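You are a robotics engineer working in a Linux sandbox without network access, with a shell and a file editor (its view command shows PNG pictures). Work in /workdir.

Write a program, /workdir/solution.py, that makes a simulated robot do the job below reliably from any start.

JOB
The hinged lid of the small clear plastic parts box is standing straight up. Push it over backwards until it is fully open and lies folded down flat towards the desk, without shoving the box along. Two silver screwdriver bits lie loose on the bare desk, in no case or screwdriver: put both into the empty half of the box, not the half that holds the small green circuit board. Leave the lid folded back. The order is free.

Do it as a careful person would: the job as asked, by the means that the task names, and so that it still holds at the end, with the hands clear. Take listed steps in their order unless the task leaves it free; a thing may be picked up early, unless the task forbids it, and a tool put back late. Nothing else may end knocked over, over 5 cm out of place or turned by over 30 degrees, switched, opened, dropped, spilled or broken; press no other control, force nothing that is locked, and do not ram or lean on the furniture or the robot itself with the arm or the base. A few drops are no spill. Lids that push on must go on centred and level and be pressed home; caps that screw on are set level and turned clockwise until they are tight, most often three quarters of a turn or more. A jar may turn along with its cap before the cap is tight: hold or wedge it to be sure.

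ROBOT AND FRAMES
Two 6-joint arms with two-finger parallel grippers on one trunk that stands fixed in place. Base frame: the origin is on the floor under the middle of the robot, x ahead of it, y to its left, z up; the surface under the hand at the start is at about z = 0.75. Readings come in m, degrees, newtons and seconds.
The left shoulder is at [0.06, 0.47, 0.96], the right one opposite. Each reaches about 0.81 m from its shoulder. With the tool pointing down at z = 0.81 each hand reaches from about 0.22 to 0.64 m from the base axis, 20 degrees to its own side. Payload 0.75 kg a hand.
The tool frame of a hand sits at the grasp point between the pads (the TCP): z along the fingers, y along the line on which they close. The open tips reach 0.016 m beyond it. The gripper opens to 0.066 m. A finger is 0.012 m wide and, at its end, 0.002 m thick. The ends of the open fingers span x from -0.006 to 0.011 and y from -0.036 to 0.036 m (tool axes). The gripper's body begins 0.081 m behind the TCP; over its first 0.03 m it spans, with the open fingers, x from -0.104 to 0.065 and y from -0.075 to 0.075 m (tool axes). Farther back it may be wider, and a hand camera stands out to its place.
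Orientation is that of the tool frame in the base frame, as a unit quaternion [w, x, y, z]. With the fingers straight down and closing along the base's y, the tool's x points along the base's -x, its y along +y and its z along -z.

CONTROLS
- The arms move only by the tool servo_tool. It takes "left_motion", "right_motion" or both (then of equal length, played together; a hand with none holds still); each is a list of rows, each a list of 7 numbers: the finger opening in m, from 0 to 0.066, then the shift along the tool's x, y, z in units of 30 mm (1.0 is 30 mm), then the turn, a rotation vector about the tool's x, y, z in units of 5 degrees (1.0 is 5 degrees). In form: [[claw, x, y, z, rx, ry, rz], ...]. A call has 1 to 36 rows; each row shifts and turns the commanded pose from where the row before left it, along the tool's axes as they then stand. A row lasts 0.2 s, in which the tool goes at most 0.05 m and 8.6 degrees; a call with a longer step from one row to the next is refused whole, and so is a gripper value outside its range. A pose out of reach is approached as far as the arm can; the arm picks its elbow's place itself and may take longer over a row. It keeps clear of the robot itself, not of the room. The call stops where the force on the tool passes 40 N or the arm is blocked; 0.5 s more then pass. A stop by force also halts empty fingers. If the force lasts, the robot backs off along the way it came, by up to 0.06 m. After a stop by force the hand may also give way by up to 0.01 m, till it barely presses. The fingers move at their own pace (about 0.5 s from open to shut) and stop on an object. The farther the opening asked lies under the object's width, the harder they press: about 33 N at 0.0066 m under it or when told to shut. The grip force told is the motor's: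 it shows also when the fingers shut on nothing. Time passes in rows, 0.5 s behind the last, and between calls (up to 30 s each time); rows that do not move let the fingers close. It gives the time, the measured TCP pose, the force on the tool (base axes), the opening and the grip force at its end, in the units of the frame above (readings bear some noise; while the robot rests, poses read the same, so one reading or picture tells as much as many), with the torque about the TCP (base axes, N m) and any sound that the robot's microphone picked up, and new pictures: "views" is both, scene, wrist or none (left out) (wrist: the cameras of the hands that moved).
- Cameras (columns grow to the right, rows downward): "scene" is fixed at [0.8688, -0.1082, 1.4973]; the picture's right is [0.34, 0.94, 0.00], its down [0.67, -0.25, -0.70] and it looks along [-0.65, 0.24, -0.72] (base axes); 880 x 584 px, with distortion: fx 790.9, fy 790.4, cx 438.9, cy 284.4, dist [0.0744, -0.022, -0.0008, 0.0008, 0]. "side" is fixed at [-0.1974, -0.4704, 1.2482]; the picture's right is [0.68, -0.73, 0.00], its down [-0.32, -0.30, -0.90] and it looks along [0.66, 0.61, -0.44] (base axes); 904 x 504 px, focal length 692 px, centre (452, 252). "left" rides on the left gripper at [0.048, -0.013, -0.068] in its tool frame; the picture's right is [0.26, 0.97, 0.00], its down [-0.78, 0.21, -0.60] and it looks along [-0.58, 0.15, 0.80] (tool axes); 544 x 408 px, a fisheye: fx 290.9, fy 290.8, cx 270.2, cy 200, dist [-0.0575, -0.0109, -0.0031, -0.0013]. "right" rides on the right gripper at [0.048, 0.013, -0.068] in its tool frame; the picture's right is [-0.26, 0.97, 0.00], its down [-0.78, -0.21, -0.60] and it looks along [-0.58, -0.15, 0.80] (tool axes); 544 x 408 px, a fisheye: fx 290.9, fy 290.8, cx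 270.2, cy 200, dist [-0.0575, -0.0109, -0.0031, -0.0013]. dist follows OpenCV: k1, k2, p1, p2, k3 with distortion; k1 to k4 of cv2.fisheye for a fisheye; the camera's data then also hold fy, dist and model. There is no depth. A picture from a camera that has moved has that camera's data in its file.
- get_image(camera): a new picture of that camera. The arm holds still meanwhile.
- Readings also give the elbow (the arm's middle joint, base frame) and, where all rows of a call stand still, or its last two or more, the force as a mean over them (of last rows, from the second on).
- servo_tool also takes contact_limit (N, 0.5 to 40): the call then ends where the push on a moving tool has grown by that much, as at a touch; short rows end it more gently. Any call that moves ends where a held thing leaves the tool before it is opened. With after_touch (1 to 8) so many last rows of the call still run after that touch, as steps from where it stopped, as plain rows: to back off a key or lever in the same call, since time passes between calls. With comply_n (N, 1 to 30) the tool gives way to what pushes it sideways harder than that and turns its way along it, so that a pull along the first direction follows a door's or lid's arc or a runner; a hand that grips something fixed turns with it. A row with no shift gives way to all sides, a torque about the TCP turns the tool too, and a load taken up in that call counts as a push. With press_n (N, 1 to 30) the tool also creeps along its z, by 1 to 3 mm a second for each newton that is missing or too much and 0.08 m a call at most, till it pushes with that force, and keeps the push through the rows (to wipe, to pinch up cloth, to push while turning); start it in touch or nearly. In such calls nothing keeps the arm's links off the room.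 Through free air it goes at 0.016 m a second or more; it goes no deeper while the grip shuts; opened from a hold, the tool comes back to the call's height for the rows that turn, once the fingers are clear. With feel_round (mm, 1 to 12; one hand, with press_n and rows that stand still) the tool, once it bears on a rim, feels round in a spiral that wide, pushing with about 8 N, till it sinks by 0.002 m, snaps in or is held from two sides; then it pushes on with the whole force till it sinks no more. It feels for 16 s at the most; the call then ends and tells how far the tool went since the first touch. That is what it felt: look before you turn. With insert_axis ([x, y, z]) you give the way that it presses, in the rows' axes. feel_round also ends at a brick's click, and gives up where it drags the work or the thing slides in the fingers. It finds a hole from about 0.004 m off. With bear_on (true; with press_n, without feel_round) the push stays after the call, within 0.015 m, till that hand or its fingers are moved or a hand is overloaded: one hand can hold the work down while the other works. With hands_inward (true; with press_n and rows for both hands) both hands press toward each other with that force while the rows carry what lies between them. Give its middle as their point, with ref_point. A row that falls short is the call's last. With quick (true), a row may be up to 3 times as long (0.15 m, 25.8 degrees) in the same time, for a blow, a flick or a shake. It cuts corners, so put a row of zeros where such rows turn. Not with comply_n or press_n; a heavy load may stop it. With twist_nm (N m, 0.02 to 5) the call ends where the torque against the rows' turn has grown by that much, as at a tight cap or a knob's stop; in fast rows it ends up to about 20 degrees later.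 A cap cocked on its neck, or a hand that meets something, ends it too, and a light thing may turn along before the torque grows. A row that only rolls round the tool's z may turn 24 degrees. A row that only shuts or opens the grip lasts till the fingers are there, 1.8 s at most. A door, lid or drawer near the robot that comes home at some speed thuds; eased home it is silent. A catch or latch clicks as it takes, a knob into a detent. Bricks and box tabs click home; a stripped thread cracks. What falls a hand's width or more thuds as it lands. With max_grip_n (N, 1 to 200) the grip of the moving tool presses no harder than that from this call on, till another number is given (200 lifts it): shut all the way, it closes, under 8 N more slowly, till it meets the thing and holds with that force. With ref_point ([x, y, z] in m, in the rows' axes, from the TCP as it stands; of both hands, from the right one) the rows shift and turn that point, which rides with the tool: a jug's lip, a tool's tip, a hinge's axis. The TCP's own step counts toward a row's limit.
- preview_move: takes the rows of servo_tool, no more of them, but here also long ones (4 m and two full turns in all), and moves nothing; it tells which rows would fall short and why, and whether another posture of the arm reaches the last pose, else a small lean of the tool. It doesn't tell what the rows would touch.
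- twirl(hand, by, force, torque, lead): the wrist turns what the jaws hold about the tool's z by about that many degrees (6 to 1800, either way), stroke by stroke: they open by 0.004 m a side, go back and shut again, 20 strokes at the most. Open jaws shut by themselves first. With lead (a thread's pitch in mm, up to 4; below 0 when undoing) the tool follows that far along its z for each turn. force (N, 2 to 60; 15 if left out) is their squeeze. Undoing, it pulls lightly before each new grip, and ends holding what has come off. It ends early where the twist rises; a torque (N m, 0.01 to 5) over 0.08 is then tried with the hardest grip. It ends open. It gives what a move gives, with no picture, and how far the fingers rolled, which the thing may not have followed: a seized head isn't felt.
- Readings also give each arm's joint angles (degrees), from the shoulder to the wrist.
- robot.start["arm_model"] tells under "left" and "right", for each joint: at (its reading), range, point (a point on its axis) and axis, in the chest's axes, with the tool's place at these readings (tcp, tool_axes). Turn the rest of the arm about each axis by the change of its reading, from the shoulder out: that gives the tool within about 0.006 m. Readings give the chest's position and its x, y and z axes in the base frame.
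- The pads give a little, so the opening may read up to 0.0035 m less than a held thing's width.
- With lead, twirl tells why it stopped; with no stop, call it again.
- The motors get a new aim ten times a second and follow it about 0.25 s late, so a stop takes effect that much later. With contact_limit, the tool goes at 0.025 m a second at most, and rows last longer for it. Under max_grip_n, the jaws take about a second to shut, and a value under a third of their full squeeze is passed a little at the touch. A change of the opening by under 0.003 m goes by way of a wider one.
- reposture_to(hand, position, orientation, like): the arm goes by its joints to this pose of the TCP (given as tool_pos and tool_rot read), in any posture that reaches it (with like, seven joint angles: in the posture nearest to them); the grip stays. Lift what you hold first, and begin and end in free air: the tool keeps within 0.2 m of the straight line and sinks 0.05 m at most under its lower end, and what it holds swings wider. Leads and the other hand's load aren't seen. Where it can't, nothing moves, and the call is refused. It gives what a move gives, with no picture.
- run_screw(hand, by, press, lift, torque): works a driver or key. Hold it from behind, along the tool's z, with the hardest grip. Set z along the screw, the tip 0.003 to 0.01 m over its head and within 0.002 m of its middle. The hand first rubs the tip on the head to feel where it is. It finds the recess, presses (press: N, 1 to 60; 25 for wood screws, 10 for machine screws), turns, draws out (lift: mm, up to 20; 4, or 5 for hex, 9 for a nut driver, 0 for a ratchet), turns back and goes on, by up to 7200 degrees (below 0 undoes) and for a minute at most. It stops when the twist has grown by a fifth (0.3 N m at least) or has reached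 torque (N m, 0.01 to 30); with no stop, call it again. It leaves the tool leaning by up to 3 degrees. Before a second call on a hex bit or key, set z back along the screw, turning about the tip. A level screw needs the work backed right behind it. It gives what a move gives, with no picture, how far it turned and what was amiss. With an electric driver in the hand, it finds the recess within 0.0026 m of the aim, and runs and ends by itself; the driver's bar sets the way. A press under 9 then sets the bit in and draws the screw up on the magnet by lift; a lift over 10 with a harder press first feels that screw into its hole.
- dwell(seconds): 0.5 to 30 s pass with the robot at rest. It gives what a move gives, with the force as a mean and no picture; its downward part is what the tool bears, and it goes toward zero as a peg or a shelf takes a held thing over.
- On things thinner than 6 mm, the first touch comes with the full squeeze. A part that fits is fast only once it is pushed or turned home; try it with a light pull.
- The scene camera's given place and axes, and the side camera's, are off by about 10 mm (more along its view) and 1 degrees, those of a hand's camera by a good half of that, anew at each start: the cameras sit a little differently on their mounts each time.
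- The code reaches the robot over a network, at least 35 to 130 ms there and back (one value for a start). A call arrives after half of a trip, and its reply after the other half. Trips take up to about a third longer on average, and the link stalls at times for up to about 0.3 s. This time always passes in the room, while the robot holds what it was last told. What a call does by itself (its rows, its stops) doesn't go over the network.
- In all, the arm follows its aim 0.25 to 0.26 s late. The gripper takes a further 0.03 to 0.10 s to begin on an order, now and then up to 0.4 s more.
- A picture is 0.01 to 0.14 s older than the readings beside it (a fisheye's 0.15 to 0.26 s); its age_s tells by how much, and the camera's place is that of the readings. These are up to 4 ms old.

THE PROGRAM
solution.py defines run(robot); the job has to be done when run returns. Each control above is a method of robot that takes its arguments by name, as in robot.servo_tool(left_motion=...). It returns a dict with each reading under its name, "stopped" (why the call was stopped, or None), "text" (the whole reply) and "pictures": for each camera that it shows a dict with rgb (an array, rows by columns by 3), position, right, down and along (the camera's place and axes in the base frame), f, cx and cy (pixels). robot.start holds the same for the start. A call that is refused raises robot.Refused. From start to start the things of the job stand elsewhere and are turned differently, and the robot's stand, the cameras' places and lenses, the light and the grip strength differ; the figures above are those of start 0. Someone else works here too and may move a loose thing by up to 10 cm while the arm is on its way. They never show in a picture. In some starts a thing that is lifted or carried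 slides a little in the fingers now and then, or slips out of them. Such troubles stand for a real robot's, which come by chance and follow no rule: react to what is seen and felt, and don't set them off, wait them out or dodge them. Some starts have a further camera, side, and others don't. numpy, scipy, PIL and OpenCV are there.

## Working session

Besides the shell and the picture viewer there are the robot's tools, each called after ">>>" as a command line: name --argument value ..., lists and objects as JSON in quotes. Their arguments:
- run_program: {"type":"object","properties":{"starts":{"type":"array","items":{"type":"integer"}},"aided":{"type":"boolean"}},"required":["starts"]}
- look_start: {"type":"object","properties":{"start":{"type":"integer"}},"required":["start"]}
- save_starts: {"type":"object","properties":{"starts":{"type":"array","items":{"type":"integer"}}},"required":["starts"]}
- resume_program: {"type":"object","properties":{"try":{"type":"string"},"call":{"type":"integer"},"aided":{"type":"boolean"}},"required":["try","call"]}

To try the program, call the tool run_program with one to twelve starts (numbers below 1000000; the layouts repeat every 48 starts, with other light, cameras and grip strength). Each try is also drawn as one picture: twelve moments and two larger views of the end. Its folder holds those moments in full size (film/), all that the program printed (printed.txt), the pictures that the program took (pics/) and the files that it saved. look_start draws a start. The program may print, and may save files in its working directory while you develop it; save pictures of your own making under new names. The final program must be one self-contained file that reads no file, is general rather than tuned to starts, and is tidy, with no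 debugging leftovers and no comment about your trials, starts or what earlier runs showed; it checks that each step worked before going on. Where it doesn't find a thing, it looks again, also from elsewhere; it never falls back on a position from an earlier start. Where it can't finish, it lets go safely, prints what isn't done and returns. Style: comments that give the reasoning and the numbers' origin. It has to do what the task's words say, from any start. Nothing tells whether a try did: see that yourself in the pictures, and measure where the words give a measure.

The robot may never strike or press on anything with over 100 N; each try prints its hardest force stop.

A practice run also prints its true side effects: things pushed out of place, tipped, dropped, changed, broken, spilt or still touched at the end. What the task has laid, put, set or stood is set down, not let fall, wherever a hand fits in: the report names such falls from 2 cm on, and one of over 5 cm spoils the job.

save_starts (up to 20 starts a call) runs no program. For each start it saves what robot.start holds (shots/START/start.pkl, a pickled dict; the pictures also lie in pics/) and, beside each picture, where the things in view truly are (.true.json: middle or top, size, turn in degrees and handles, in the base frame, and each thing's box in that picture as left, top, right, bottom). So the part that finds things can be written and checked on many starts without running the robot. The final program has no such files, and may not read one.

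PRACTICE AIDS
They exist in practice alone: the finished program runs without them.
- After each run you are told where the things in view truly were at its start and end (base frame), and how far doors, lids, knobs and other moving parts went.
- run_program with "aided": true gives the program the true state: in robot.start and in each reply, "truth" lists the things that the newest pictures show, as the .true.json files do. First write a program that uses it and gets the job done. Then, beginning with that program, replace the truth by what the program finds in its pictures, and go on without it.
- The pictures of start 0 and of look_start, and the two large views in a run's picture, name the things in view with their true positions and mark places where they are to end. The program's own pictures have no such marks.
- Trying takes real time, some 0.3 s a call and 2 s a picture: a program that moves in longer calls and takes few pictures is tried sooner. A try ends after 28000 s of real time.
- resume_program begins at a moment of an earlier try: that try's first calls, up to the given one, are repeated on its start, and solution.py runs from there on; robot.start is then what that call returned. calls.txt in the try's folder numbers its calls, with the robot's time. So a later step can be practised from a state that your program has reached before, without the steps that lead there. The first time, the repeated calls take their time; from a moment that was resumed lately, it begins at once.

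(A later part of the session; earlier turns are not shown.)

>>> run_program --starts '[100,101,104,105,106,107,126,134]' --aided true

```text
start 100: the program ran to its end; ended at 374 s after 279 calls; force stops 0; side effects: none; picture: runs/016_start100/film.png
truly, at the start (base frame, m): clear parts box lid middle [0.265, -0.135, 0.811], turned to 95.1 degrees (shut 0.0, open 170.0); 1.8 mm flat bit middle [0.299, -0.227, 0.752], turned -60.0 degrees; clear parts box top [0.27, -0.084, 0.752], turned 139.0 degrees; 1.8 mm cross bit middle [0.506, 0.204, 0.752], turned 174.0 degrees; front right second propeller blade middle [0.396, 0.182, 0.821], turned to -0.0 degrees (shut 0.0, open 360.0); pry tool middle [0.361, 0.112, 0.771], turned -90.0 degrees; tool roll pocket flap middle [0.327, 0.041, 0.758], turned to -0.0 degrees (shut 150.0, open 0.0); rear right second propeller blade middle [0.263, 0.164, 0.8], turned to -0.0 degrees (shut 0.0, open 360.0); small bit case middle [0.408, 0.07, 0.757], turned -61.0 degrees; front right motor middle [0.388, 0.212, 0.815], turned to 0.0 degrees (shut 0.0, open 360.0); 2.7 mm hex bit middle [0.439, 0.082, 0.765], turned -61.0 degrees; 3.2 mm hex bit middle [0.443, 0.054, 0.765], turned -61.0 degrees; rear right first propeller blade middle [0.289, 0.198, 0.8], turned to 0.0 degrees (shut 0.0, open 360.0); 3.1 mm star bit middle [0.442, 0.076, 0.765], turned -61.0 degrees; 3.2 mm star bit middle [0.445, 0.07, 0.765], turned -61.0 degrees; front right first propeller blade middle [0.413, 0.22, 0.821], turned to -0.0 degrees (shut 0.0, open 360.0)
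truly, at the end (base frame, m): clear parts box lid middle [0.244, -0.161, 0.783], turned to 165.3 degrees (shut 0.0, open 170.0); 1.8 mm flat bit middle [0.271, -0.09, 0.754], turned -40.0 degrees; clear parts box top [0.27, -0.085, 0.752], turned 139.0 degrees; 1.8 mm cross bit middle [0.252, -0.063, 0.754], turned 139.0 degrees; front left second propeller blade middle [0.359, 0.359, 0.821], turned to 0.0 degrees (shut 0.0, open 360.0); front left first propeller blade middle [0.36, 0.369, 0.819], turned to 0.0 degrees (shut 0.0, open 360.0); front left motor middle [0.371, 0.388, 0.814], turned to -0.0 degrees (shut 0.0, open 360.0); front left drone arm middle [0.367, 0.374, 0.8], turned to 0.0 degrees (shut 0.0, open 100.0); soldering station middle [0.335, -0.35, 0.796], turned 90.0 degrees; rear left first propeller blade middle [0.253, 0.352, 0.799], turned to 0.0 degrees (shut 0.0, open 360.0); chipped propeller blade middle [0.233, 0.348, 0.8], turned to -0.0 degrees (shut 0.0, open 360.0); camera drone middle [0.337, 0.294, 0.789], turned -87.0 degrees; rear left motor middle [0.242, 0.377, 0.793], turned to 0.0 degrees (shut 0.0, open 360.0); rear left drone arm middle [0.257, 0.359, 0.784], turned to 0.0 degrees (shut 0.0, open 100.0); drone camera middle [0.401, 0.304, 0.791], turned to 0.0 degrees (shut 0.0, open -85.0); soldering station power button middle [0.394, -0.381, 0.783], slid to -0.0 (shut 0.0, open 0.002)
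truly, parts that move: clear parts box lid turns from 0 (shut) to 170 (open) degrees: 95.1 at the start, 64.9 to 165.3 on the way, 165.3 at the end; front right second propeller blade turns from 0 (shut) to 360 (open) degrees: -0 at the start, -0 to -0 on the way, -0 at the end; tool roll pocket flap turns from 150 (shut) to 0 (open) degrees: -0 at the start, -0 to -0 on the way, -0 at the end; rear right second propeller blade turns from 0 (shut) to 360 (open) degrees: -0 at the start, -0 to -0 on the way, -0 at the end; front right motor turns from 0 (shut) to 360 (open) degrees: 0 at the start, 0 to 0 on the way, 0 at the end; rear right first propeller blade turns from 0 (shut) to 360 (open) degrees: 0 at the start, 0 to 0 on the way, 0 at the end; front right first propeller blade turns from 0 (shut) to 360 (open) degrees: -0 at the start, -0 to -0 on the way, -0 at the end; chipped propeller blade turns from 0 (shut) to 360 (open) degrees: -0 at the start, -0 to -0 on the way, -0 at the end
Not done: of the two bits, 2 went into the box and 1 show there.

start 101: the program ran to its end; ended at 233 s after 160 calls; force stops 48, the hardest at 54 N; side effects: none; picture: runs/016_start101/film.png
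truly, at the start (base frame, m): clear parts box lid middle [0.419, -0.082, 0.811], turned to 94.8 degrees (shut 0.0, open 170.0); 1.8 mm flat bit middle [0.349, -0.177, 0.752], turned -60.0 degrees; clear parts box top [0.388, -0.042, 0.752], turned -178.0 degrees; 1.8 mm cross bit middle [0.556, 0.254, 0.752], turned 174.0 degrees; rear right second propeller blade middle [0.313, 0.214, 0.8], turned to -0.0 degrees (shut 0.0, open 360.0); tool roll pocket flap middle [0.377, 0.091, 0.758], turned to -0.0 degrees (shut 150.0, open 0.0); pry tool middle [0.411, 0.162, 0.771], turned -90.0 degrees; front right second propeller blade middle [0.446, 0.232, 0.821], turned to -0.0 degrees (shut 0.0, open 360.0); rear right first propeller blade middle [0.339, 0.248, 0.8], turned to 0.0 degrees (shut 0.0, open 360.0); soldering station middle [0.385, -0.3, 0.796], turned 90.0 degrees; rear right motor middle [0.312, 0.247, 0.794], turned to 0.0 degrees (shut 0.0, open 360.0); battery door middle [0.341, 0.207, 0.76], turned to -0.0 degrees (shut 75.0, open 0.0); small bit case middle [0.458, 0.12, 0.757], turned -61.0 degrees; drone top cover middle [0.411, 0.213, 0.766], turned 97.0 degrees; front right motor middle [0.438, 0.262, 0.815], turned to 0.0 degrees (shut 0.0, open 360.0); 3.2 mm hex bit middle [0.493, 0.104, 0.765], turned -61.0 degrees
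truly, at the end (base frame, m): clear parts box lid middle [0.419, -0.082, 0.811], turned to 94.8 degrees (shut 0.0, open 170.0); 1.8 mm flat bit middle [0.449, -0.467, 0.752], turned 86.0 degrees; clear parts box top [0.388, -0.042, 0.752], turned -178.0 degrees; 1.8 mm cross bit middle [0.556, 0.254, 0.752], turned 174.0 degrees; front left second propeller blade middle [0.409, 0.409, 0.821], turned to 0.0 degrees (shut 0.0, open 360.0); front left first propeller blade middle [0.41, 0.419, 0.819], turned to 0.0 degrees (shut 0.0, open 360.0); rear left first propeller blade middle [0.303, 0.402, 0.799], turned to 0.0 degrees (shut 0.0, open 360.0); soldering station middle [0.385, -0.3, 0.796], turned 90.0 degrees; chipped propeller blade middle [0.283, 0.398, 0.8], turned to -0.0 degrees (shut 0.0, open 360.0); camera drone middle [0.387, 0.344, 0.789], turned -87.0 degrees; front left motor middle [0.421, 0.438, 0.814], turned to -0.0 degrees (shut 0.0, open 360.0); rear left motor middle [0.292, 0.427, 0.793], turned to 0.0 degrees (shut 0.0, open 360.0); rear left drone arm middle [0.307, 0.409, 0.784], turned to 0.0 degrees (shut 0.0, open 100.0); front left drone arm middle [0.417, 0.424, 0.8], turned to 0.0 degrees (shut 0.0, open 100.0); soldering station plug middle [0.422, -0.51, 0.835], turned 179.0 degrees; rear right first propeller blade middle [0.339, 0.248, 0.8], turned to 0.0 degrees (shut 0.0, open 360.0)
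truly, parts that move: clear parts box lid turns from 0 (shut) to 170 (open) degrees: 94.8 at the start, 94.8 to 94.8 on the way, 94.8 at the end; rear right second propeller blade turns from 0 (shut) to 360 (open) degrees: -0 at the start, -0 to -0 on the way, -0 at the end; tool roll pocket flap turns from 150 (shut) to 0 (open) degrees: -0 at the start, -0 to -0 on the way, -0 at the end; front right second propeller blade turns from 0 (shut) to 360 (open) degrees: -0 at the start, -0 to -0 on the way, -0 at the end; rear right first propeller blade turns from 0 (shut) to 360 (open) degrees: 0 at the start, 0 to 0 on the way, 0 at the end; rear right motor turns from 0 (shut) to 360 (open) degrees: 0 at the start, 0 to 0 on the way, 0 at the end; battery door turns from 75 (shut) to 0 (open) degrees: -0 at the start, -0 to -0 on the way, -0 at the end; front right motor turns from 0 (shut) to 360 (open) degrees: 0 at the start, 0 to 0 on the way, 0 at the end
readings are from after the stop); the commanded pose is now the measured one.
Setback: the right arm stopped: stopped in row 9 (right hand): the force on the tool passed its limit at 46 N (the readings are from after the stop); the commanded pose is now the measured one.
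Setback: the right arm stopped: stopped in row 4 (right hand): the force on the tool passed its limit at 40 N (the readings are from after the stop); the commanded pose is now the measured one.
Setback: the right arm stopped: stopped in row 9 (right hand): the force on the tool passed its limit at 44 N (the readings are from after the stop); the commanded pose is now the measured one.
Setback: the right arm stopped: stopped in row 4 (right hand): the force on the tool passed its limit at 40 N (the readings are from after the stop); the commanded pose is now the measured one.
Setback: the right arm stopped: stopped in row 8 (right hand): the force on the tool passed its limit at 47 N (the readings are from after the stop); the commanded pose is now the measured one.
Setback: the right arm stopped: stopped in row 5 (right hand): the force on the tool passed its limit at 40 N (the readings are from after the stop); the commanded pose is now the measured one.
Setback: the right arm stopped: stopped in row 8 (right hand): the force on the tool passed its limit at 45 N (the readings are from after the stop); the commanded pose is now the measured one.
Setback: the right arm stopped: stopped in row 5 (right hand): the force on the tool passed its limit at 40 N (the readings are from after the stop); the commanded pose is now the measured one.
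Setback: the right arm stopped: stopped in row 9 (right hand): the force on the tool passed its limit at 48 N (the readings are from after the stop); the commanded pose is now the measured one.
Setback: the right arm stopped: stopped in row 5 (right hand): the force on the tool passed its limit at 40 N (the readings are from after the stop); the commanded pose is now the measured one.
Setback: the right arm stopped: stopped in row 8 (right hand): the force on the tool passed its limit at 54 N (the readings are from after the stop); the commanded pose is now the measured one.
Setback: the right arm stopped: stopped in row 4 (right hand): the force on the tool passed its limit at 40 N (the readings are from after the stop); the commanded pose is now the measured one.
Not done: the lid is not folded flat; of the two bits, 0 went into the box and 0 show there.

start 104: the program ran to its end; ended at 357 s after 274 calls; force stops 0; side effects: none; picture: runs/016_start104/film.png
truly, at the start (base frame, m): clear parts box lid middle [0.414, -0.13, 0.811], turned to 94.8 degrees (shut 0.0, open 170.0); 1.8 mm flat bit middle [0.399, -0.227, 0.752], turned -60.0 degrees; clear parts box top [0.413, -0.079, 0.752], turned 145.0 degrees; 1.8 mm cross bit middle [0.606, 0.204, 0.752], turned 174.0 degrees; rear right second propeller blade middle [0.363, 0.164, 0.8], turned to -0.0 degrees (shut 0.0, open 360.0); soldering station middle [0.435, -0.35, 0.796], turned 90.0 degrees; tool roll pocket flap middle [0.427, 0.041, 0.758], turned to -0.0 degrees (shut 150.0, open 0.0); rear right first propeller blade middle [0.389, 0.198, 0.8], turned to 0.0 degrees (shut 0.0, open 360.0); rear right motor middle [0.362, 0.197, 0.794], turned to 0.0 degrees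 (shut 0.0, open 360.0); pry tool middle [0.461, 0.112, 0.771], turned -90.0 degrees; soldering station power button middle [0.494, -0.381, 0.783], slid to -0.0 (shut 0.0, open 0.002); battery door middle [0.391, 0.157, 0.76], turned to -0.0 degrees (shut 75.0, open 0.0); front right second propeller blade middle [0.496, 0.182, 0.821], turned to -0.0 degrees (shut 0.0, open 360.0); temperature dial middle [0.503, -0.33, 0.775], turned to -0.0 degrees (shut -60.0, open 60.0); rear right drone arm middle [0.373, 0.219, 0.785], turned to 0.0 degrees (shut 0.0, open 100.0); soldering station plug middle [0.472, -0.56, 0.835], turned 180.0 degrees
truly, at the end (base frame, m): clear parts box lid middle [0.392, -0.157, 0.783], turned to 165.1 degrees (shut 0.0, open 170.0); 1.8 mm flat bit middle [0.507, -0.254, 0.752], turned 98.0 degrees; clear parts box top [0.411, -0.078, 0.752], turned 145.0 degrees; 1.8 mm cross bit middle [0.415, -0.089, 0.754], turned -40.0 degrees; chipped propeller blade middle [0.333, 0.348, 0.8], turned to -0.0 degrees (shut 0.0, open 360.0); rear left first propeller blade middle [0.353, 0.352, 0.799], turned to 0.0 degrees (shut 0.0, open 360.0); rear left motor middle [0.342, 0.377, 0.793], turned to 0.0 degrees (shut 0.0, open 360.0); rear left drone arm middle [0.357, 0.359, 0.784], turned to 0.0 degrees (shut 0.0, open 100.0); front left second propeller blade middle [0.459, 0.359, 0.821], turned to 0.0 degrees (shut 0.0, open 360.0); front left first propeller blade middle [0.46, 0.369, 0.819], turned to 0.0 degrees (shut 0.0, open 360.0); soldering station middle [0.435, -0.353, 0.796], turned 88.0 degrees; 4.8 mm nut driver bit middle [0.352, 0.325, 0.767], turned -89.0 degrees; 5 mm nut driver bit middle [0.351, 0.316, 0.767], turned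 -89.0 degrees; 6 mm nut driver bit middle [0.35, 0.307, 0.767], turned -89.0 degrees; front left motor middle [0.471, 0.388, 0.814], turned to -0.0 degrees (shut 0.0, open 360.0); 5.5 mm nut driver bit middle [0.351, 0.298, 0.767], turned -89.0 degrees
truly, parts that move: clear parts box lid turns from 0 (shut) to 170 (open) degrees: 94.8 at the start, 94.8 to 165.1 on the way, 165.1 at the end; rear right second propeller blade turns from 0 (shut) to 360 (open) degrees: -0 at the start, -0 to -0 on the way, -0 at the end; tool roll pocket flap turns from 150 (shut) to 0 (open) degrees: -0 at the start, -0 to -0 on the way, -0 at the end; rear right first propeller blade turns from 0 (shut) to 360 (open) degrees: 0 at the start, 0 to 0 on the way, 0 at the end; rear right motor turns from 0 (shut) to 360 (open) degrees: 0 at the start, 0 to 0 on the way, 0 at the end; soldering station power button slides from 0 (shut) to 2 (open) mm: -0 at the start, -0 to -0 on the way, -0 at the end; battery door turns from 75 (shut) to 0 (open) degrees: -0 at the start, -0 to -0 on the way, -0 at the end; front right second propeller blade turns from 0 (shut) to 360 (open) degrees: -0 at the start, -0 to -0 on the way, -0 at the end
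Setback: the fingers missed the bit.
Not done: of the two bits, 1 went into the box and 1 show there.

start 105: the program ran to its end; ended at 366 s after 243 calls; force stops 0; side effects: none; picture: runs/016_start105/film.png
truly, at the start (base frame, m): clear parts box lid middle [0.331, -0.079, 0.811], turned to 94.8 degrees (shut 0.0, open 170.0); 1.8 mm flat bit middle [0.299, -0.127, 0.752], turned -60.0 degrees; clear parts box top [0.312, -0.031, 0.752], turned 166.0 degrees; 1.8 mm cross bit middle [0.506, 0.304, 0.752], turned 174.0 degrees; tool roll pocket flap middle [0.327, 0.141, 0.758], turned to -0.0 degrees (shut 150.0, open 0.0); soldering station middle [0.335, -0.25, 0.796], turned 90.0 degrees; pry tool middle [0.361, 0.212, 0.771], turned -90.0 degrees; small bit case middle [0.408, 0.17, 0.757], turned -61.0 degrees; 3.2 mm hex bit middle [0.443, 0.154, 0.765], turned -61.0 degrees; 3.9 mm flat bit middle [0.452, 0.159, 0.765], turned -61.0 degrees; 4 mm cross bit middle [0.455, 0.153, 0.765], turned -61.0 degrees; 3.7 mm flat bit middle [0.449, 0.164, 0.765], turned -61.0 degrees; 3.2 mm star bit middle [0.445, 0.17, 0.765], turned -61.0 degrees; clear parts box middle [0.341, -0.039, 0.761], turned 166.0 degrees; 3.1 mm star bit middle [0.442, 0.176, 0.765], turned -61.0 degrees; front right second propeller blade middle [0.396, 0.282, 0.821], turned to -0.0 degrees (shut 0.0, open 360.0)
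truly, at the end (base frame, m): clear parts box lid middle [0.324, -0.113, 0.78], turned to 169.6 degrees (shut 0.0, open 170.0); 1.8 mm flat bit middle [0.318, -0.019, 0.754], turned 171.0 degrees; clear parts box top [0.313, -0.032, 0.752], turned 166.0 degrees; 1.8 mm cross bit middle [0.308, -0.025, 0.754], turned 167.0 degrees; soldering station plug middle [0.372, -0.46, 0.835], turned 180.0 degrees; front right motor middle [0.388, 0.312, 0.815], turned to 0.0 degrees (shut 0.0, open 360.0); front right first propeller blade middle [0.413, 0.32, 0.821], turned to -0.0 degrees (shut 0.0, open 360.0); front right second propeller blade middle [0.396, 0.282, 0.821], turned to -0.0 degrees (shut 0.0, open 360.0); front left second propeller blade middle [0.359, 0.459, 0.821], turned to 0.0 degrees (shut 0.0, open 360.0); front right drone arm middle [0.382, 0.326, 0.801], turned to 0.0 degrees (shut 0.0, open 100.0); rear right first propeller blade middle [0.289, 0.298, 0.8], turned to 0.0 degrees (shut 0.0, open 360.0); front left first propeller blade middle [0.36, 0.469, 0.819], turned to 0.0 degrees (shut 0.0, open 360.0); camera drone middle [0.337, 0.394, 0.789], turned -87.0 degrees; drone camera middle [0.401, 0.404, 0.791], turned to 0.0 degrees (shut 0.0, open -85.0); rear right motor middle [0.262, 0.297, 0.794], turned to 0.0 degrees (shut 0.0, open 360.0); rear right drone arm middle [0.273, 0.319, 0.785], turned to 0.0 degrees (shut 0.0, open 100.0)
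truly, parts that move: clear parts box lid turns from 0 (shut) to 170 (open) degrees: 94.8 at the start, 61.9 to 169.6 on the way, 169.6 at the end; tool roll pocket flap turns from 150 (shut) to 0 (open) degrees: -0 at the start, -0 to -0 on the way, -0 at the end; front right second propeller blade turns from 0 (shut) to 360 (open) degrees: -0 at the start, -0 to -0 on the way, -0 at the end; soldering station power button slides from 0 (shut) to 2 (open) mm: -0 at the start, -0 to -0 on the way, -0 at the end; rear right second propeller blade turns from 0 (shut) to 360 (open) degrees: -0 at the start, -0 to -0 on the way, -0 at the end; rear right first propeller blade turns from 0 (shut) to 360 (open) degrees: 0 at the start, 0 to 0 on the way, 0 at the end; rear right motor turns from 0 (shut) to 360 (open) degrees: 0 at the start, 0 to 0 on the way, 0 at the end; rear right drone arm turns from 0 (shut) to 100 (open) degrees: 0 at the start, 0 to 0 on the way, 0 at the end
Done: the lid lies flat and both bits are in the box.

start 106: the program ran to its end; ended at 329 s after 238 calls; force stops 0; side effects: none; picture: runs/016_start106/film.png
truly, at the start (base frame, m): clear parts box lid middle [0.372, -0.148, 0.811], turned to 95.0 degrees (shut 0.0, open 170.0); 1.8 mm flat bit middle [0.349, -0.227, 0.752], turned -60.0 degrees; clear parts box top [0.329, -0.119, 0.752], turned -159.0 degrees; 1.8 mm cross bit middle [0.556, 0.204, 0.752], turned 174.0 degrees; tool roll pocket flap middle [0.377, 0.041, 0.758], turned to -0.0 degrees (shut 150.0, open 0.0); rear right second propeller blade middle [0.313, 0.164, 0.8], turned to -0.0 degrees (shut 0.0, open 360.0); pry tool middle [0.411, 0.112, 0.771], turned -90.0 degrees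; front right second propeller blade middle [0.446, 0.182, 0.821], turned to -0.0 degrees (shut 0.0, open 360.0); small bit case middle [0.458, 0.07, 0.757], turned -61.0 degrees; rear right first propeller blade middle [0.339, 0.198, 0.8], turned to 0.0 degrees (shut 0.0, open 360.0); battery door middle [0.341, 0.157, 0.76], turned to -0.0 degrees (shut 75.0, open 0.0); rear right motor middle [0.312, 0.197, 0.794], turned to 0.0 degrees (shut 0.0, open 360.0); 3.2 mm hex bit middle [0.493, 0.054, 0.765], turned -61.0 degrees; drone top cover middle [0.41, 0.163, 0.766], turned 97.0 degrees; spare motor board middle [0.386, -0.099, 0.755], turned -70.0 degrees; clear parts box middle [0.357, -0.109, 0.761], turned -159.0 degrees
truly, at the end (base frame, m): clear parts box lid middle [0.383, -0.181, 0.78], turned to 170.0 degrees (shut 0.0, open 170.0); 1.8 mm flat bit middle [0.334, -0.132, 0.754], turned -158.0 degrees; clear parts box top [0.327, -0.122, 0.752], turned -158.0 degrees; 1.8 mm cross bit middle [0.343, -0.128, 0.754], turned 15.0 degrees; front left second propeller blade middle [0.409, 0.36, 0.821], turned to 0.0 degrees (shut 0.0, open 360.0); front left first propeller blade middle [0.41, 0.369, 0.819], turned to 0.0 degrees (shut 0.0, open 360.0); rear left first propeller blade middle [0.302, 0.352, 0.799], turned to 0.0 degrees (shut 0.0, open 360.0); chipped propeller blade middle [0.283, 0.348, 0.8], turned to -0.0 degrees (shut 0.0, open 360.0); soldering station middle [0.385, -0.35, 0.796], turned 90.0 degrees; front left motor middle [0.421, 0.388, 0.814], turned to -0.0 degrees (shut 0.0, open 360.0); rear left motor middle [0.292, 0.377, 0.793], turned to 0.0 degrees (shut 0.0, open 360.0); rear left drone arm middle [0.307, 0.359,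 0.784], turned to 0.0 degrees (shut 0.0, open 100.0); front left drone arm middle [0.417, 0.374, 0.8], turned to 0.0 degrees (shut 0.0, open 100.0); camera drone middle [0.387, 0.295, 0.789], turned -87.0 degrees; 4.8 mm nut driver bit middle [0.302, 0.325, 0.767], turned -89.0 degrees; 5 mm nut driver bit middle [0.301, 0.316, 0.767], turned -89.0 degrees
truly, parts that move: clear parts box lid turns from 0 (shut) to 170 (open) degrees: 95 at the start, 63.5 to 170 on the way, 170 at the end; tool roll pocket flap turns from 150 (shut) to 0 (open) degrees: -0 at the start, -0 to -0 on the way, -0 at the end; rear right second propeller blade turns from 0 (shut) to 360 (open) degrees: -0 at the start, -0 to -0 on the way, -0 at the end; front right second propeller blade turns from 0 (shut) to 360 (open) degrees: -0 at the start, -0 to -0 on the way, -0 at the end; rear right first propeller blade turns from 0 (shut) to 360 (open) degrees: 0 at the start, 0 to 0 on the way, 0 at the end; battery door turns from 75 (shut) to 0 (open) degrees: -0 at the start, -0 to -0 on the way, -0 at the end; rear right motor turns from 0 (shut) to 360 (open) degrees: 0 at the start, 0 to 0 on the way, 0 at the end; soldering station power button slides from 0 (shut) to 2 (open) mm: -0 at the start, -0 to -0 on the way, -0 at the end
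Done: the lid lies flat and both bits are in the box.

start 107: the program ran to its end; ended at 445 s after 322 calls; force stops 0; side effects: none; picture: runs/016_start107/film.png
truly, at the start (base frame, m): clear parts box lid middle [0.401, -0.084, 0.811], turned to 94.8 degrees (shut 0.0, open 170.0); 1.8 mm flat bit middle [0.399, -0.177, 0.752], turned -60.0 degrees; clear parts box top [0.431, -0.043, 0.752], turned 108.0 degrees; 1.8 mm cross bit middle [0.606, 0.254, 0.752], turned 174.0 degrees; rear right second propeller blade middle [0.363, 0.214, 0.8], turned to -0.0 degrees (shut 0.0, open 360.0); rear right motor middle [0.362, 0.247, 0.794], turned to 0.0 degrees (shut 0.0, open 360.0); rear right first propeller blade middle [0.389, 0.248, 0.8], turned to 0.0 degrees (shut 0.0, open 360.0); tool roll pocket flap middle [0.427, 0.091, 0.758], turned to -0.0 degrees (shut 150.0, open 0.0); battery door middle [0.391, 0.207, 0.76], turned to -0.0 degrees (shut 75.0, open 0.0); pry tool middle [0.461, 0.162, 0.771], turned -90.0 degrees; soldering station middle [0.435, -0.3, 0.796], turned 90.0 degrees; front right second propeller blade middle [0.496, 0.232, 0.821], turned to -0.0 degrees (shut 0.0, open 360.0); rear right drone arm middle [0.373, 0.269, 0.785], turned to 0.0 degrees (shut 0.0, open 100.0); drone top cover middle [0.46, 0.213, 0.766], turned 97.0 degrees; front right motor middle [0.488, 0.262, 0.815], turned to 0.0 degrees (shut 0.0, open 360.0); small bit case middle [0.508, 0.12, 0.757], turned -61.0 degrees
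truly, at the end (base frame, m): clear parts box lid middle [0.367, -0.093, 0.78], turned to 170.0 degrees (shut 0.0, open 170.0); 1.8 mm flat bit middle [0.496, -0.207, 0.752], turned -98.0 degrees; clear parts box top [0.43, -0.041, 0.752], turned 108.0 degrees; 1.8 mm cross bit middle [0.444, -0.05, 0.754], turned -63.0 degrees; chipped propeller blade middle [0.333, 0.398, 0.8], turned to -0.0 degrees (shut 0.0, open 360.0); rear left first propeller blade middle [0.352, 0.402, 0.799], turned to 0.0 degrees (shut 0.0, open 360.0); rear left motor middle [0.342, 0.427, 0.793], turned to 0.0 degrees (shut 0.0, open 360.0); rear left drone arm middle [0.357, 0.409, 0.784], turned to 0.0 degrees (shut 0.0, open 100.0); front left second propeller blade middle [0.459, 0.41, 0.821], turned to 0.0 degrees (shut 0.0, open 360.0); 6 mm nut driver bit middle [0.35, 0.357, 0.767], turned -89.0 degrees; screw of the rear right first propeller blade middle [0.361, 0.248, 0.801], turned -90.0 degrees; 5.5 mm nut driver bit middle [0.351, 0.348, 0.767], turned -89.0 degrees; 5 mm nut driver bit middle [0.351, 0.366, 0.767], turned -89.0 degrees; front left first propeller blade middle [0.46, 0.419, 0.819], turned to 0.0 degrees (shut 0.0, open 360.0); 4.8 mm nut driver bit middle [0.352, 0.375, 0.767], turned -89.0 degrees; 4.5 mm nut driver bit middle [0.35, 0.34, 0.767], turned -89.0 degrees
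truly, parts that move: clear parts box lid turns from 0 (shut) to 170 (open) degrees: 94.8 at the start, 59 to 170 on the way, 170 at the end; rear right second propeller blade turns from 0 (shut) to 360 (open) degrees: -0 at the start, -0 to -0 on the way, -0 at the end; rear right motor turns from 0 (shut) to 360 (open) degrees: 0 at the start, 0 to 0 on the way, 0 at the end; rear right first propeller blade turns from 0 (shut) to 360 (open) degrees: 0 at the start, 0 to 0 on the way, 0 at the end; tool roll pocket flap turns from 150 (shut) to 0 (open) degrees: -0 at the start, -0 to -0 on the way, -0 at the end; battery door turns from 75 (shut) to 0 (open) degrees: -0 at the start, -0 to -0 on the way, -0 at the end; front right second propeller blade turns from 0 (shut) to 360 (open) degrees: -0 at the start, -0 to -0 on the way, -0 at the end; rear right drone arm turns from 0 (shut) to 100 (open) degrees: 0 at the start, 0 to 0 on the way, 0 at the end
Setback: the fingers missed the bit.
Setback: the fingers missed the bit.
Not done: of the two bits, 1 went into the box and 2 show there.

start 126: the program ran to its end; ended at 242 s after 180 calls; force stops 0; side effects: none; picture: runs/016_start126/film.png
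truly, at the start (base frame, m): clear parts box lid middle [0.527, -0.094, 0.811], turned to 94.8 degrees (shut 0.0, open 170.0); 1.8 mm flat bit middle [0.349, -0.227, 0.752], turned -60.0 degrees; clear parts box top [0.505, -0.14, 0.752], turned -61.0 degrees; 1.8 mm cross bit middle [0.556, 0.204, 0.752], turned 174.0 degrees; rear right second propeller blade middle [0.313, 0.164, 0.8], turned to -0.0 degrees (shut 0.0, open 360.0); front right second propeller blade middle [0.446, 0.182, 0.821], turned to -0.0 degrees (shut 0.0, open 360.0); rear right first propeller blade middle [0.339, 0.198, 0.8], turned to 0.0 degrees (shut 0.0, open 360.0); screw of the rear right first propeller blade middle [0.312, 0.198, 0.801], turned -90.0 degrees; pry tool middle [0.411, 0.112, 0.771], turned -90.0 degrees; rear right motor middle [0.312, 0.197, 0.794], turned to 0.0 degrees (shut 0.0, open 360.0); tool roll pocket flap middle [0.377, 0.041, 0.758], turned to -0.0 degrees (shut 150.0, open 0.0); front right motor middle [0.438, 0.212, 0.815], turned to 0.0 degrees (shut 0.0, open 360.0); battery door middle [0.341, 0.157, 0.76], turned to -0.0 degrees (shut 75.0, open 0.0); drone top cover middle [0.411, 0.163, 0.766], turned 97.0 degrees; front right first propeller blade middle [0.463, 0.22, 0.821], turned to -0.0 degrees (shut 0.0, open 360.0); rear right drone arm middle [0.323, 0.219, 0.785], turned to 0.0 degrees (shut 0.0, open 100.0)
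truly, at the end (base frame, m): clear parts box lid middle [0.557, -0.078, 0.78], turned to 170.0 degrees (shut 0.0, open 170.0); 1.8 mm flat bit middle [0.499, -0.15, 0.754], turned -64.0 degrees; clear parts box top [0.504, -0.141, 0.752], turned -62.0 degrees; 1.8 mm cross bit middle [0.505, -0.126, 0.754], turned 122.0 degrees; front left second propeller blade middle [0.409, 0.359, 0.821], turned to 0.0 degrees (shut 0.0, open 360.0); front left first propeller blade middle [0.41, 0.369, 0.819], turned to 0.0 degrees (shut 0.0, open 360.0); rear left first propeller blade middle [0.303, 0.352, 0.799], turned to 0.0 degrees (shut 0.0, open 360.0); chipped propeller blade middle [0.283, 0.348, 0.8], turned to -0.0 degrees (shut 0.0, open 360.0); front left motor middle [0.421, 0.388, 0.814], turned to -0.0 degrees (shut 0.0, open 360.0); rear left motor middle [0.292, 0.377, 0.793], turned to 0.0 degrees (shut 0.0, open 360.0); soldering station middle [0.385, -0.35, 0.796], turned 90.0 degrees; rear left drone arm middle [0.307, 0.359, 0.784], turned to 0.0 degrees (shut 0.0, open 100.0); front left drone arm middle [0.417, 0.374, 0.8], turned to 0.0 degrees (shut 0.0, open 100.0); camera drone middle [0.387, 0.294, 0.789], turned -87.0 degrees; 4.8 mm nut driver bit middle [0.302, 0.325, 0.767], turned -89.0 degrees; 5 mm nut driver bit middle [0.301, 0.316, 0.767], turned -89.0 degrees
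truly, parts that move: clear parts box lid turns from 0 (shut) to 170 (open) degrees: 94.8 at the start, 94.8 to 170 on the way, 170 at the end; rear right second propeller blade turns from 0 (shut) to 360 (open) degrees: -0 at the start, -0 to -0 on the way, -0 at the end; front right second propeller blade turns from 0 (shut) to 360 (open) degrees: -0 at the start, -0 to -0 on the way, -0 at the end; rear right first propeller blade turns from 0 (shut) to 360 (open) degrees: 0 at the start, 0 to 0 on the way, 0 at the end; rear right motor turns from 0 (shut) to 360 (open) degrees: 0 at the start, 0 to 0 on the way, 0 at the end; tool roll pocket flap turns from 150 (shut) to 0 (open) degrees: -0 at the start, -0 to -0 on the way, -0 at the end; front right motor turns from 0 (shut) to 360 (open) degrees: 0 at the start, 0 to 0 on the way, 0 at the end; battery door turns from 75 (shut) to 0 (open) degrees: -0 at the start, -0 to -0 on the way, -0 at the end
Done: the lid lies flat and both bits are in the box.

start 134: the program ran to its end; ended at 234 s after 167 calls; force stops 0; side effects: none; picture: runs/016_start134/film.png
truly, at the start (base frame, m): clear parts box lid middle [0.407, -0.112, 0.811], turned to 94.8 degrees (shut 0.0, open 170.0); 1.8 mm flat bit middle [0.349, -0.227, 0.752], turned -60.0 degrees; clear parts box top [0.431, -0.157, 0.752], turned -7.0 degrees; 1.8 mm cross bit middle [0.556, 0.204, 0.752], turned 174.0 degrees; rear right second propeller blade middle [0.313, 0.164, 0.8], turned to -0.0 degrees (shut 0.0, open 360.0); rear right first propeller blade middle [0.339, 0.198, 0.8], turned to 0.0 degrees (shut 0.0, open 360.0); rear right motor middle [0.312, 0.197, 0.794], turned to 0.0 degrees (shut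 0.0, open 360.0); front right second propeller blade middle [0.446, 0.182, 0.821], turned to -0.0 degrees (shut 0.0, open 360.0); rear right drone arm middle [0.323, 0.219, 0.785], turned to 0.0 degrees (shut 0.0, open 100.0); spare motor board middle [0.371, -0.148, 0.755], turned 83.0 degrees; clear parts box middle [0.401, -0.153, 0.761], turned -7.0 degrees; battery door middle [0.341, 0.157, 0.76], turned to -0.0 degrees (shut 75.0, open 0.0); front right motor middle [0.438, 0.212, 0.815], turned to 0.0 degrees (shut 0.0, open 360.0); tool roll pocket flap middle [0.377, 0.041, 0.758], turned to -0.0 degrees (shut 150.0, open 0.0); pry tool middle [0.411, 0.112, 0.771], turned -90.0 degrees; soldering station middle [0.385, -0.35, 0.796], turned 90.0 degrees
truly, at the end (base frame, m): clear parts box lid middle [0.411, -0.078, 0.78], turned to 170.0 degrees (shut 0.0, open 170.0); 1.8 mm flat bit middle [0.444, -0.168, 0.754], turned -7.0 degrees; clear parts box top [0.43, -0.157, 0.752], turned -8.0 degrees; 1.8 mm cross bit middle [0.43, -0.157, 0.754], turned 174.0 degrees; front left second propeller blade middle [0.409, 0.359, 0.821], turned to 0.0 degrees (shut 0.0, open 360.0); front left first propeller blade middle [0.41, 0.369, 0.819], turned to 0.0 degrees (shut 0.0, open 360.0); rear left first propeller blade middle [0.303, 0.352, 0.799], turned to 0.0 degrees (shut 0.0, open 360.0); chipped propeller blade middle [0.283, 0.348, 0.8], turned to -0.0 degrees (shut 0.0, open 360.0); front left motor middle [0.421, 0.388, 0.814], turned to -0.0 degrees (shut 0.0, open 360.0); rear left motor middle [0.292, 0.377, 0.793], turned to 0.0 degrees (shut 0.0, open 360.0); soldering station middle [0.385, -0.35, 0.796], turned 90.0 degrees; rear left drone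 arm middle [0.307, 0.359, 0.784], turned to 0.0 degrees (shut 0.0, open 100.0); front left drone arm middle [0.417, 0.374, 0.8], turned to 0.0 degrees (shut 0.0, open 100.0); camera drone middle [0.387, 0.294, 0.789], turned -87.0 degrees; 4.8 mm nut driver bit middle [0.302, 0.325, 0.767], turned -89.0 degrees; 5 mm nut driver bit middle [0.301, 0.316, 0.767], turned -89.0 degrees
truly, parts that move: clear parts box lid turns from 0 (shut) to 170 (open) degrees: 94.8 at the start, 94.8 to 170 on the way, 170 at the end; rear right second propeller blade turns from 0 (shut) to 360 (open) degrees: -0 at the start, -0 to -0 on the way, -0 at the end; rear right first propeller blade turns from 0 (shut) to 360 (open) degrees: 0 at the start, 0 to 0 on the way, 0 at the end; rear right motor turns from 0 (shut) to 360 (open) degrees: 0 at the start, 0 to 0 on the way, 0 at the end; front right second propeller blade turns from 0 (shut) to 360 (open) degrees: -0 at the start, -0 to -0 on the way, -0 at the end; rear right drone arm turns from 0 (shut) to 100 (open) degrees: 0 at the start, 0 to 0 on the way, 0 at the end; battery door turns from 75 (shut) to 0 (open) degrees: -0 at the start, -0 to -0 on the way, -0 at the end; front right motor turns from 0 (shut) to 360 (open) degrees: 0 at the start, 0 to 0 on the way, 0 at the end
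Done: the lid lies flat and both bits are in the box.
```

```bash
cd /workdir
grep -v ' \. ' runs/016_start101/dev.txt | cut -c1-170 | sed -n '1,48p'; echo; sed -n '/> straddle/,$p' runs/016_start101/dev.txt | cut -c1-130 | head -50
```

```text
   0.0  > survey 
  40.4  <survey Box([0.4220 -0.0745] -180) [Bit([0.5438 0.2447] ax88 q0.17), Bit([0.3514 -0.1698] ax-152 q0.17)] ['[-0.0037 0.0027 0.0048]', '[-0.0042 -0.0075 -0.0081]']
  40.4  > open_lid 
  40.4   > inspect  right
  45.6    pic 16 lid 94.8 [0.419, -0.079, 0.773] -178.0 f [0.349, -0.177, 0.752] c [0.556, 0.254, 0.752]
  47.3    pic 17 lid 94.8 [0.419, -0.079, 0.773] -178.0 f [0.349, -0.177, 0.752] c [0.556, 0.254, 0.752]
  47.3   <inspect Box([0.4173 -0.0776] -180) lid 94.0 tilt [0.3 1.9]
  47.3   > bit_behind_lid  right
  51.6    > bits_near  right [0.4173 -0.1226 0.7500] 0.120
  51.6     pic 18 lid 94.8 [0.419, -0.079, 0.773] -178.0 f [0.349, -0.177, 0.752] c [0.556, 0.254, 0.752]
  51.6    < bits_near [Bit([0.3492 -0.1743] ax-151 q0.16)]
  53.5    > bits_near  right [0.4173 -0.1226 0.7500] 0.120
  53.5     pic 19 lid 94.8 [0.419, -0.079, 0.773] -178.0 f [0.349, -0.177, 0.752] c [0.556, 0.254, 0.752]
  53.5    < bits_near [Bit([0.3509 -0.1733] ax-150 q0.17)]
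  55.1    > bits_near  right [0.4173 -0.1226 0.7500] 0.120
  55.1     pic 20 lid 94.8 [0.419, -0.079, 0.773] -178.0 f [0.349, -0.177, 0.752] c [0.556, 0.254, 0.752]
  55.1    < bits_near []
  55.1    > in_lids_way  right Bit([0.3509 -0.1733] ax-150 q0.17)
  55.1     < plan_grasp Pose([0.3509 -0.1733 0.7500] yaw60 lean[-5. -9.] c14.0)
  55.1    < in_lids_way True
  55.1   < bit_behind_lid Bit([0.3509 -0.1733] ax-150 q0.17)
  55.1   < plan_grasp Pose([0.3509 -0.1733 0.7500] yaw-105 lean[-9. -3.] c12.9)
  55.1   < plan_grasp Pose([0.3509 -0.1733 0.7500] yaw30 lean[-11. -11.] c6.4)
  55.1   > pick  right Bit([0.3509 -0.1733] ax-150 q0.17)
  55.1    < plan_grasp Pose([0.3509 -0.1733 0.7500] yaw-105 lean[-9. -3.] c12.9)
  62.2    > bits_near  right [0.3509 -0.1733 0.7520] 0.025
  62.2     pic 21 lid 94.8 [0.419, -0.079, 0.773] -178.0 f [0.349, -0.177, 0.752] c [0.556, 0.254, 0.752]
  62.2    < bits_near [Bit([0.3496 -0.1744] ax-150 q0.16)]
  63.8    pic 22 lid 94.8 [0.419, -0.079, 0.773] -178.0 f [0.349, -0.177, 0.752] c [0.556, 0.254, 0.752]
  63.8    < trace_bit [Bit([0.3481 -0.1753] ax-150 q0.92), -0.655]
  65.2    pic 23 lid 94.8 [0.419, -0.079, 0.773] -178.0 f [0.349, -0.177, 0.752] c [0.556, 0.254, 0.752]
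  65.2    < trace_bit [Bit([0.3474 -0.1745] ax-150 q0.92), -0.675]
  65.2    > straddle  right Bit([0.3474 -0.1745] ax-150 q0.92) Pose([0.3509 -0.1733 0.7500] yaw-105 lean[-9. -3.] c12.9) -0.004
  67.5     > lower right 0.742
  70.4     pic 24 lid 94.8 [0.419, -0.079, 0.773] -178.0 f [0.349, -0.177, 0.752] c [0.556, 0.254, 0.752]
  70.4     < trace_bit [Bit([0.3478 -0.1748] ax-150 q0.91), -0.401]
  71.6    > lower right 0.750
  76.0  > deliver  right
  76.0   > lay_aside  right
  76.0    < plan_stopover Pose([0.3600 -0.4700 0.7530] yaw0 lean[-6.  0.] c16.3)
  76.0    > carry  right Pose([0.3600 -0.4700 0.7530] yaw0 lean[-6.  0.] c16.3)
  76.0     way low True 23
  82.7    ! carry Trouble('the right arm stopped: stopped in row 31 (right hand): the force on the tool passed its limit at 43 N (the readings are from after the stop); t
  82.7  > deliver  right
  82.7   > lay_aside  right
  82.7    < plan_stopover Pose([0.4350 -0.4700 0.7530] yaw0 lean[-6.  0.] c9.2)
  82.7    > carry  right Pose([0.4350 -0.4700 0.7530] yaw0 lean[-6.  0.] c9.2)
  82.7     way low True 1

  65.2    > straddle  right Bit([0.3474 -0.1745] ax-150 q0.92) Pose([0.3509 -0.1733 0.7500] yaw-105 lean[-9. -3.] c12.9) -0.004
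  67.5     . r [0.3506 -0.1724 0.7557] w0.0288 g0 [-11.1, -11.5, 5.5]  
  67.5     > lower right 0.742
  68.5      . r [0.3511 -0.1718 0.7539] w0.0288 g0 [-8.6, -9.1, 4.6]  
  69.4      . r [0.3518 -0.1708 0.7528] w0.0288 g0 [-4.8, -4.9, 5.1]  
  70.4      . r [0.3522 -0.1705 0.7525] w0.0287 g0 [-7.5, -8.8, 9.5]  
  70.4     pic 24 lid 94.8 [0.419, -0.079, 0.773] -178.0 f [0.349, -0.177, 0.752] c [0.556, 0.254, 0.752]
  70.4     < trace_bit [Bit([0.3478 -0.1748] ax-150 q0.91), -0.401]
  71.6    . r [0.3532 -0.1695 0.7519] w0.0088 g4 [-1.3, -1.9, 8.7]  
  71.6    > lower right 0.750
  72.6     . r [0.3534 -0.1690 0.7518] w0.0087 g4 [1.1, 0.4, 12.9]  
  74.2    . r [0.3529 -0.1679 0.7506] w0.0036 g7 [-1.9, -2.5, 8.9]  
  76.0    . r [0.3509 -0.1692 0.7907] w0.0036 g7 [-2.7, -2.4, -10.3]  
  76.0  > deliver  right
  76.0   > lay_aside  right
  76.0    < plan_stopover Pose([0.3600 -0.4700 0.7530] yaw0 lean[-6.  0.] c16.3)
  76.0    > carry  right Pose([0.3600 -0.4700 0.7530] yaw0 lean[-6.  0.] c16.3)
  76.0     way low True 23
  82.7     . r [0.4283 -0.4615 0.7963] w0.0036 g7 [-14.0, 0.6, 1.3] stopped in row 31 (right hand): the force on the tool passed i
  82.7    ! carry Trouble('the right arm stopped: stopped in row 31 (right hand): the force on the tool passed its limit at 43 N (
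  82.7  > deliver  right
  82.7   > lay_aside  right
  82.7    < plan_stopover Pose([0.4350 -0.4700 0.7530] yaw0 lean[-6.  0.] c9.2)
  82.7    > carry  right Pose([0.4350 -0.4700 0.7530] yaw0 lean[-6.  0.] c9.2)
  82.7     way low True 1
  84.3     . r [0.4302 -0.4626 0.7951] w0.0039 g7 [-28.7, 10.5, 16.2]  
  84.3    > set_down  right Pose([0.4350 -0.4700 0.7530] yaw0 lean[-6.  0.] c9.2)
  85.6     . r [0.4340 -0.4620 0.7952] w0.0036 g7 [1.4, 0.9, 2.0] stopped in row 4 (right hand): the force on the tool passed its 
  85.6    ! set_down Trouble('the right arm stopped: stopped in row 4 (right hand): the force on the tool passed its limit at 40 N
  85.6  > deliver  right
  85.6   > lay_aside  right
  85.6    < plan_stopover Pose([0.4350 -0.4700 0.7530] yaw0 lean[-6.  0.] c9.2)
  85.6    > carry  right Pose([0.4350 -0.4700 0.7530] yaw0 lean[-6.  0.] c9.2)
  85.6     way low True 1
  86.8     . r [0.4336 -0.4623 0.7949] w0.0035 g7 [4.5, 10.1, 16.6]  
  86.8    > set_down  right Pose([0.4350 -0.4700 0.7530] yaw0 lean[-6.  0.] c9.2)
  88.6     . r [0.4360 -0.4617 0.7948] w0.0038 g7 [-1.6, 1.0, 1.9] stopped in row 7 (right hand): the force on the tool passed its
  88.6    ! set_down Trouble('the right arm stopped: stopped in row 7 (right hand): the force on the tool passed its limit at 52 N
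  88.6  > deliver  right
  88.6   > lay_aside  right
  88.6    < plan_stopover Pose([0.4350 -0.4700 0.7530] yaw0 lean[-6.  0.] c9.2)
  88.6    > carry  right Pose([0.4350 -0.4700 0.7530] yaw0 lean[-6.  0.] c9.2)
  88.6     way low True 1
  89.8     . r [0.4337 -0.4616 0.7955] w0.0034 g7 [-20.7, 9.8, 8.7]  
  89.8    > set_down  right Pose([0.4350 -0.4700 0.7530] yaw0 lean[-6.  0.] c9.2)
  91.4     . r [0.4359 -0.4615 0.7952] w0.0037 g8 [0.5, 0.6, 2.2] stopped in row 6 (right hand): the force on the tool passed its 
  91.4    ! set_down Trouble('the right arm stopped: stopped in row 6 (right hand): the force on the tool passed its limit at 40 N
  91.4  > deliver  right
  91.4   > lay_aside  right
  91.4    < plan_stopover Pose([0.4350 -0.4700 0.7530] yaw0 lean[-6.  0.] c9.2)
```

```bash
cd /workdir; f(){ sed -n "$2" runs/016_start$1/dev.txt | sed 's/lid [0-9.]* \[[^]]*\] [-0-9.]* //; s/ c \[.*//' | cut -c1-140; }; for s in 104 107; do echo == $s; grep -n -E '> pick|! |<survey|> fetch|tip_lid|raise_lid|fold_lid|> deliver' runs/016_start$s/dev.txt | cut -c1-200; done
```

```text
== 104
2:  40.0  <survey Box([0.4224 -0.1462] 146) [Bit([0.6243 0.2116] ax80 q0.18), Bit([0.4000 -0.2429] ax-148 q0.16)] ['[-0.0085 -0.0034 0.0120]', '[-0.0037 0.0028 -0.0001]']
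29:  53.5   > pick  right Bit([0.4011 -0.2312] ax-148 q0.17)
58:  77.2  > deliver  right
100: 112.3   > fold_lid  right
119: 130.6  > fetch  Bit([0.5000 -0.2600] ax25 q1.00)
124: 133.3  > fetch  Bit([0.6243 0.2116] ax80 q0.18)
130: 139.7   > pick  left Bit([0.6079 0.2126] ax81 q0.17)
171: 173.0  > deliver  left
196: 236.5  <survey Box([0.4150 -0.1532] 148) [Bit([0.5109 -0.2653] ax-157 q0.11)] ['[-0.0085 -0.0034 0.0120]', '[-0.0037 0.0028 -0.0001]']
197: 236.5  > fetch  Bit([0.5109 -0.2653] ax-157 q0.11)
202: 241.0   > pick  right Bit([0.5085 -0.2537] ax-157 q0.02)
230: 261.0   ! pick Trouble('the fingers missed the bit')
231: 261.0  > fetch  Bit([0.5085 -0.2537] ax-157 q0.02)
238: 305.7  <survey Box([0.4201 -0.1450] 146) [Bit([0.5786 0.1944] ax158 q0.03)] ['[-0.0085 -0.0034 0.0120]', '[-0.0037 0.0028 -0.0001]']
239: 305.7  > fetch  Bit([0.5786 0.1944] ax158 q0.03)
246: 352.2  <survey Box([0.4220 -0.1463] 147) [] ['[-0.0085 -0.0034 0.0120]', '[-0.0037 0.0028 -0.0001]']
== 107
2:  39.7  <survey Box([0.3948 -0.0957] 108) [Bit([0.3956 -0.1883] ax-151 q0.17), Bit([0.6043 0.2507] ax87 q0.17), Bit([0.5329 0.2993] ax104 q0.03)] ['[-0.0003 0.0029 0.0068]', '[0.0013 0.0042 -0.0022]
35:  58.8   > tip_lid  right
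68:  83.8   > pick  right Bit([0.4021 -0.1810] ax-150 q0.16)
112: 118.1   ! pick Trouble('the fingers missed the bit')
140: 132.4   > pick  right Bit([0.4041 -0.1789] ax-150 q0.17)
167: 151.7  > deliver  right
209: 188.1   > raise_lid  right
242: 219.6   > fold_lid  right
280: 250.5   > raise_lid  right
313: 277.3   > raise_lid  right
346: 304.1   > fold_lid  right
358: 316.1  > fetch  Bit([0.5000 -0.2000] ax32 q1.00)
364: 321.5   > pick  right Bit([0.4970 -0.2042] ax-150 q0.17)
391: 339.6   ! pick Trouble('the fingers missed the bit')
392: 339.6  > fetch  Bit([0.4970 -0.2042] ax-150 q0.17)
398: 344.2  > fetch  Bit([0.6043 0.2507] ax87 q0.17)
404: 350.6   > pick  left Bit([0.6054 0.2528] ax86 q0.16)
432: 373.9  > deliver  left
456: 395.2  > fetch  Bit([0.5329 0.2993] ax104 q0.03)
463: 440.0  <survey Box([0.3957 -0.0940] 108) [] ['[-0.0003 0.0029 0.0068]', '[0.0013 0.0042 -0.0022]']
```

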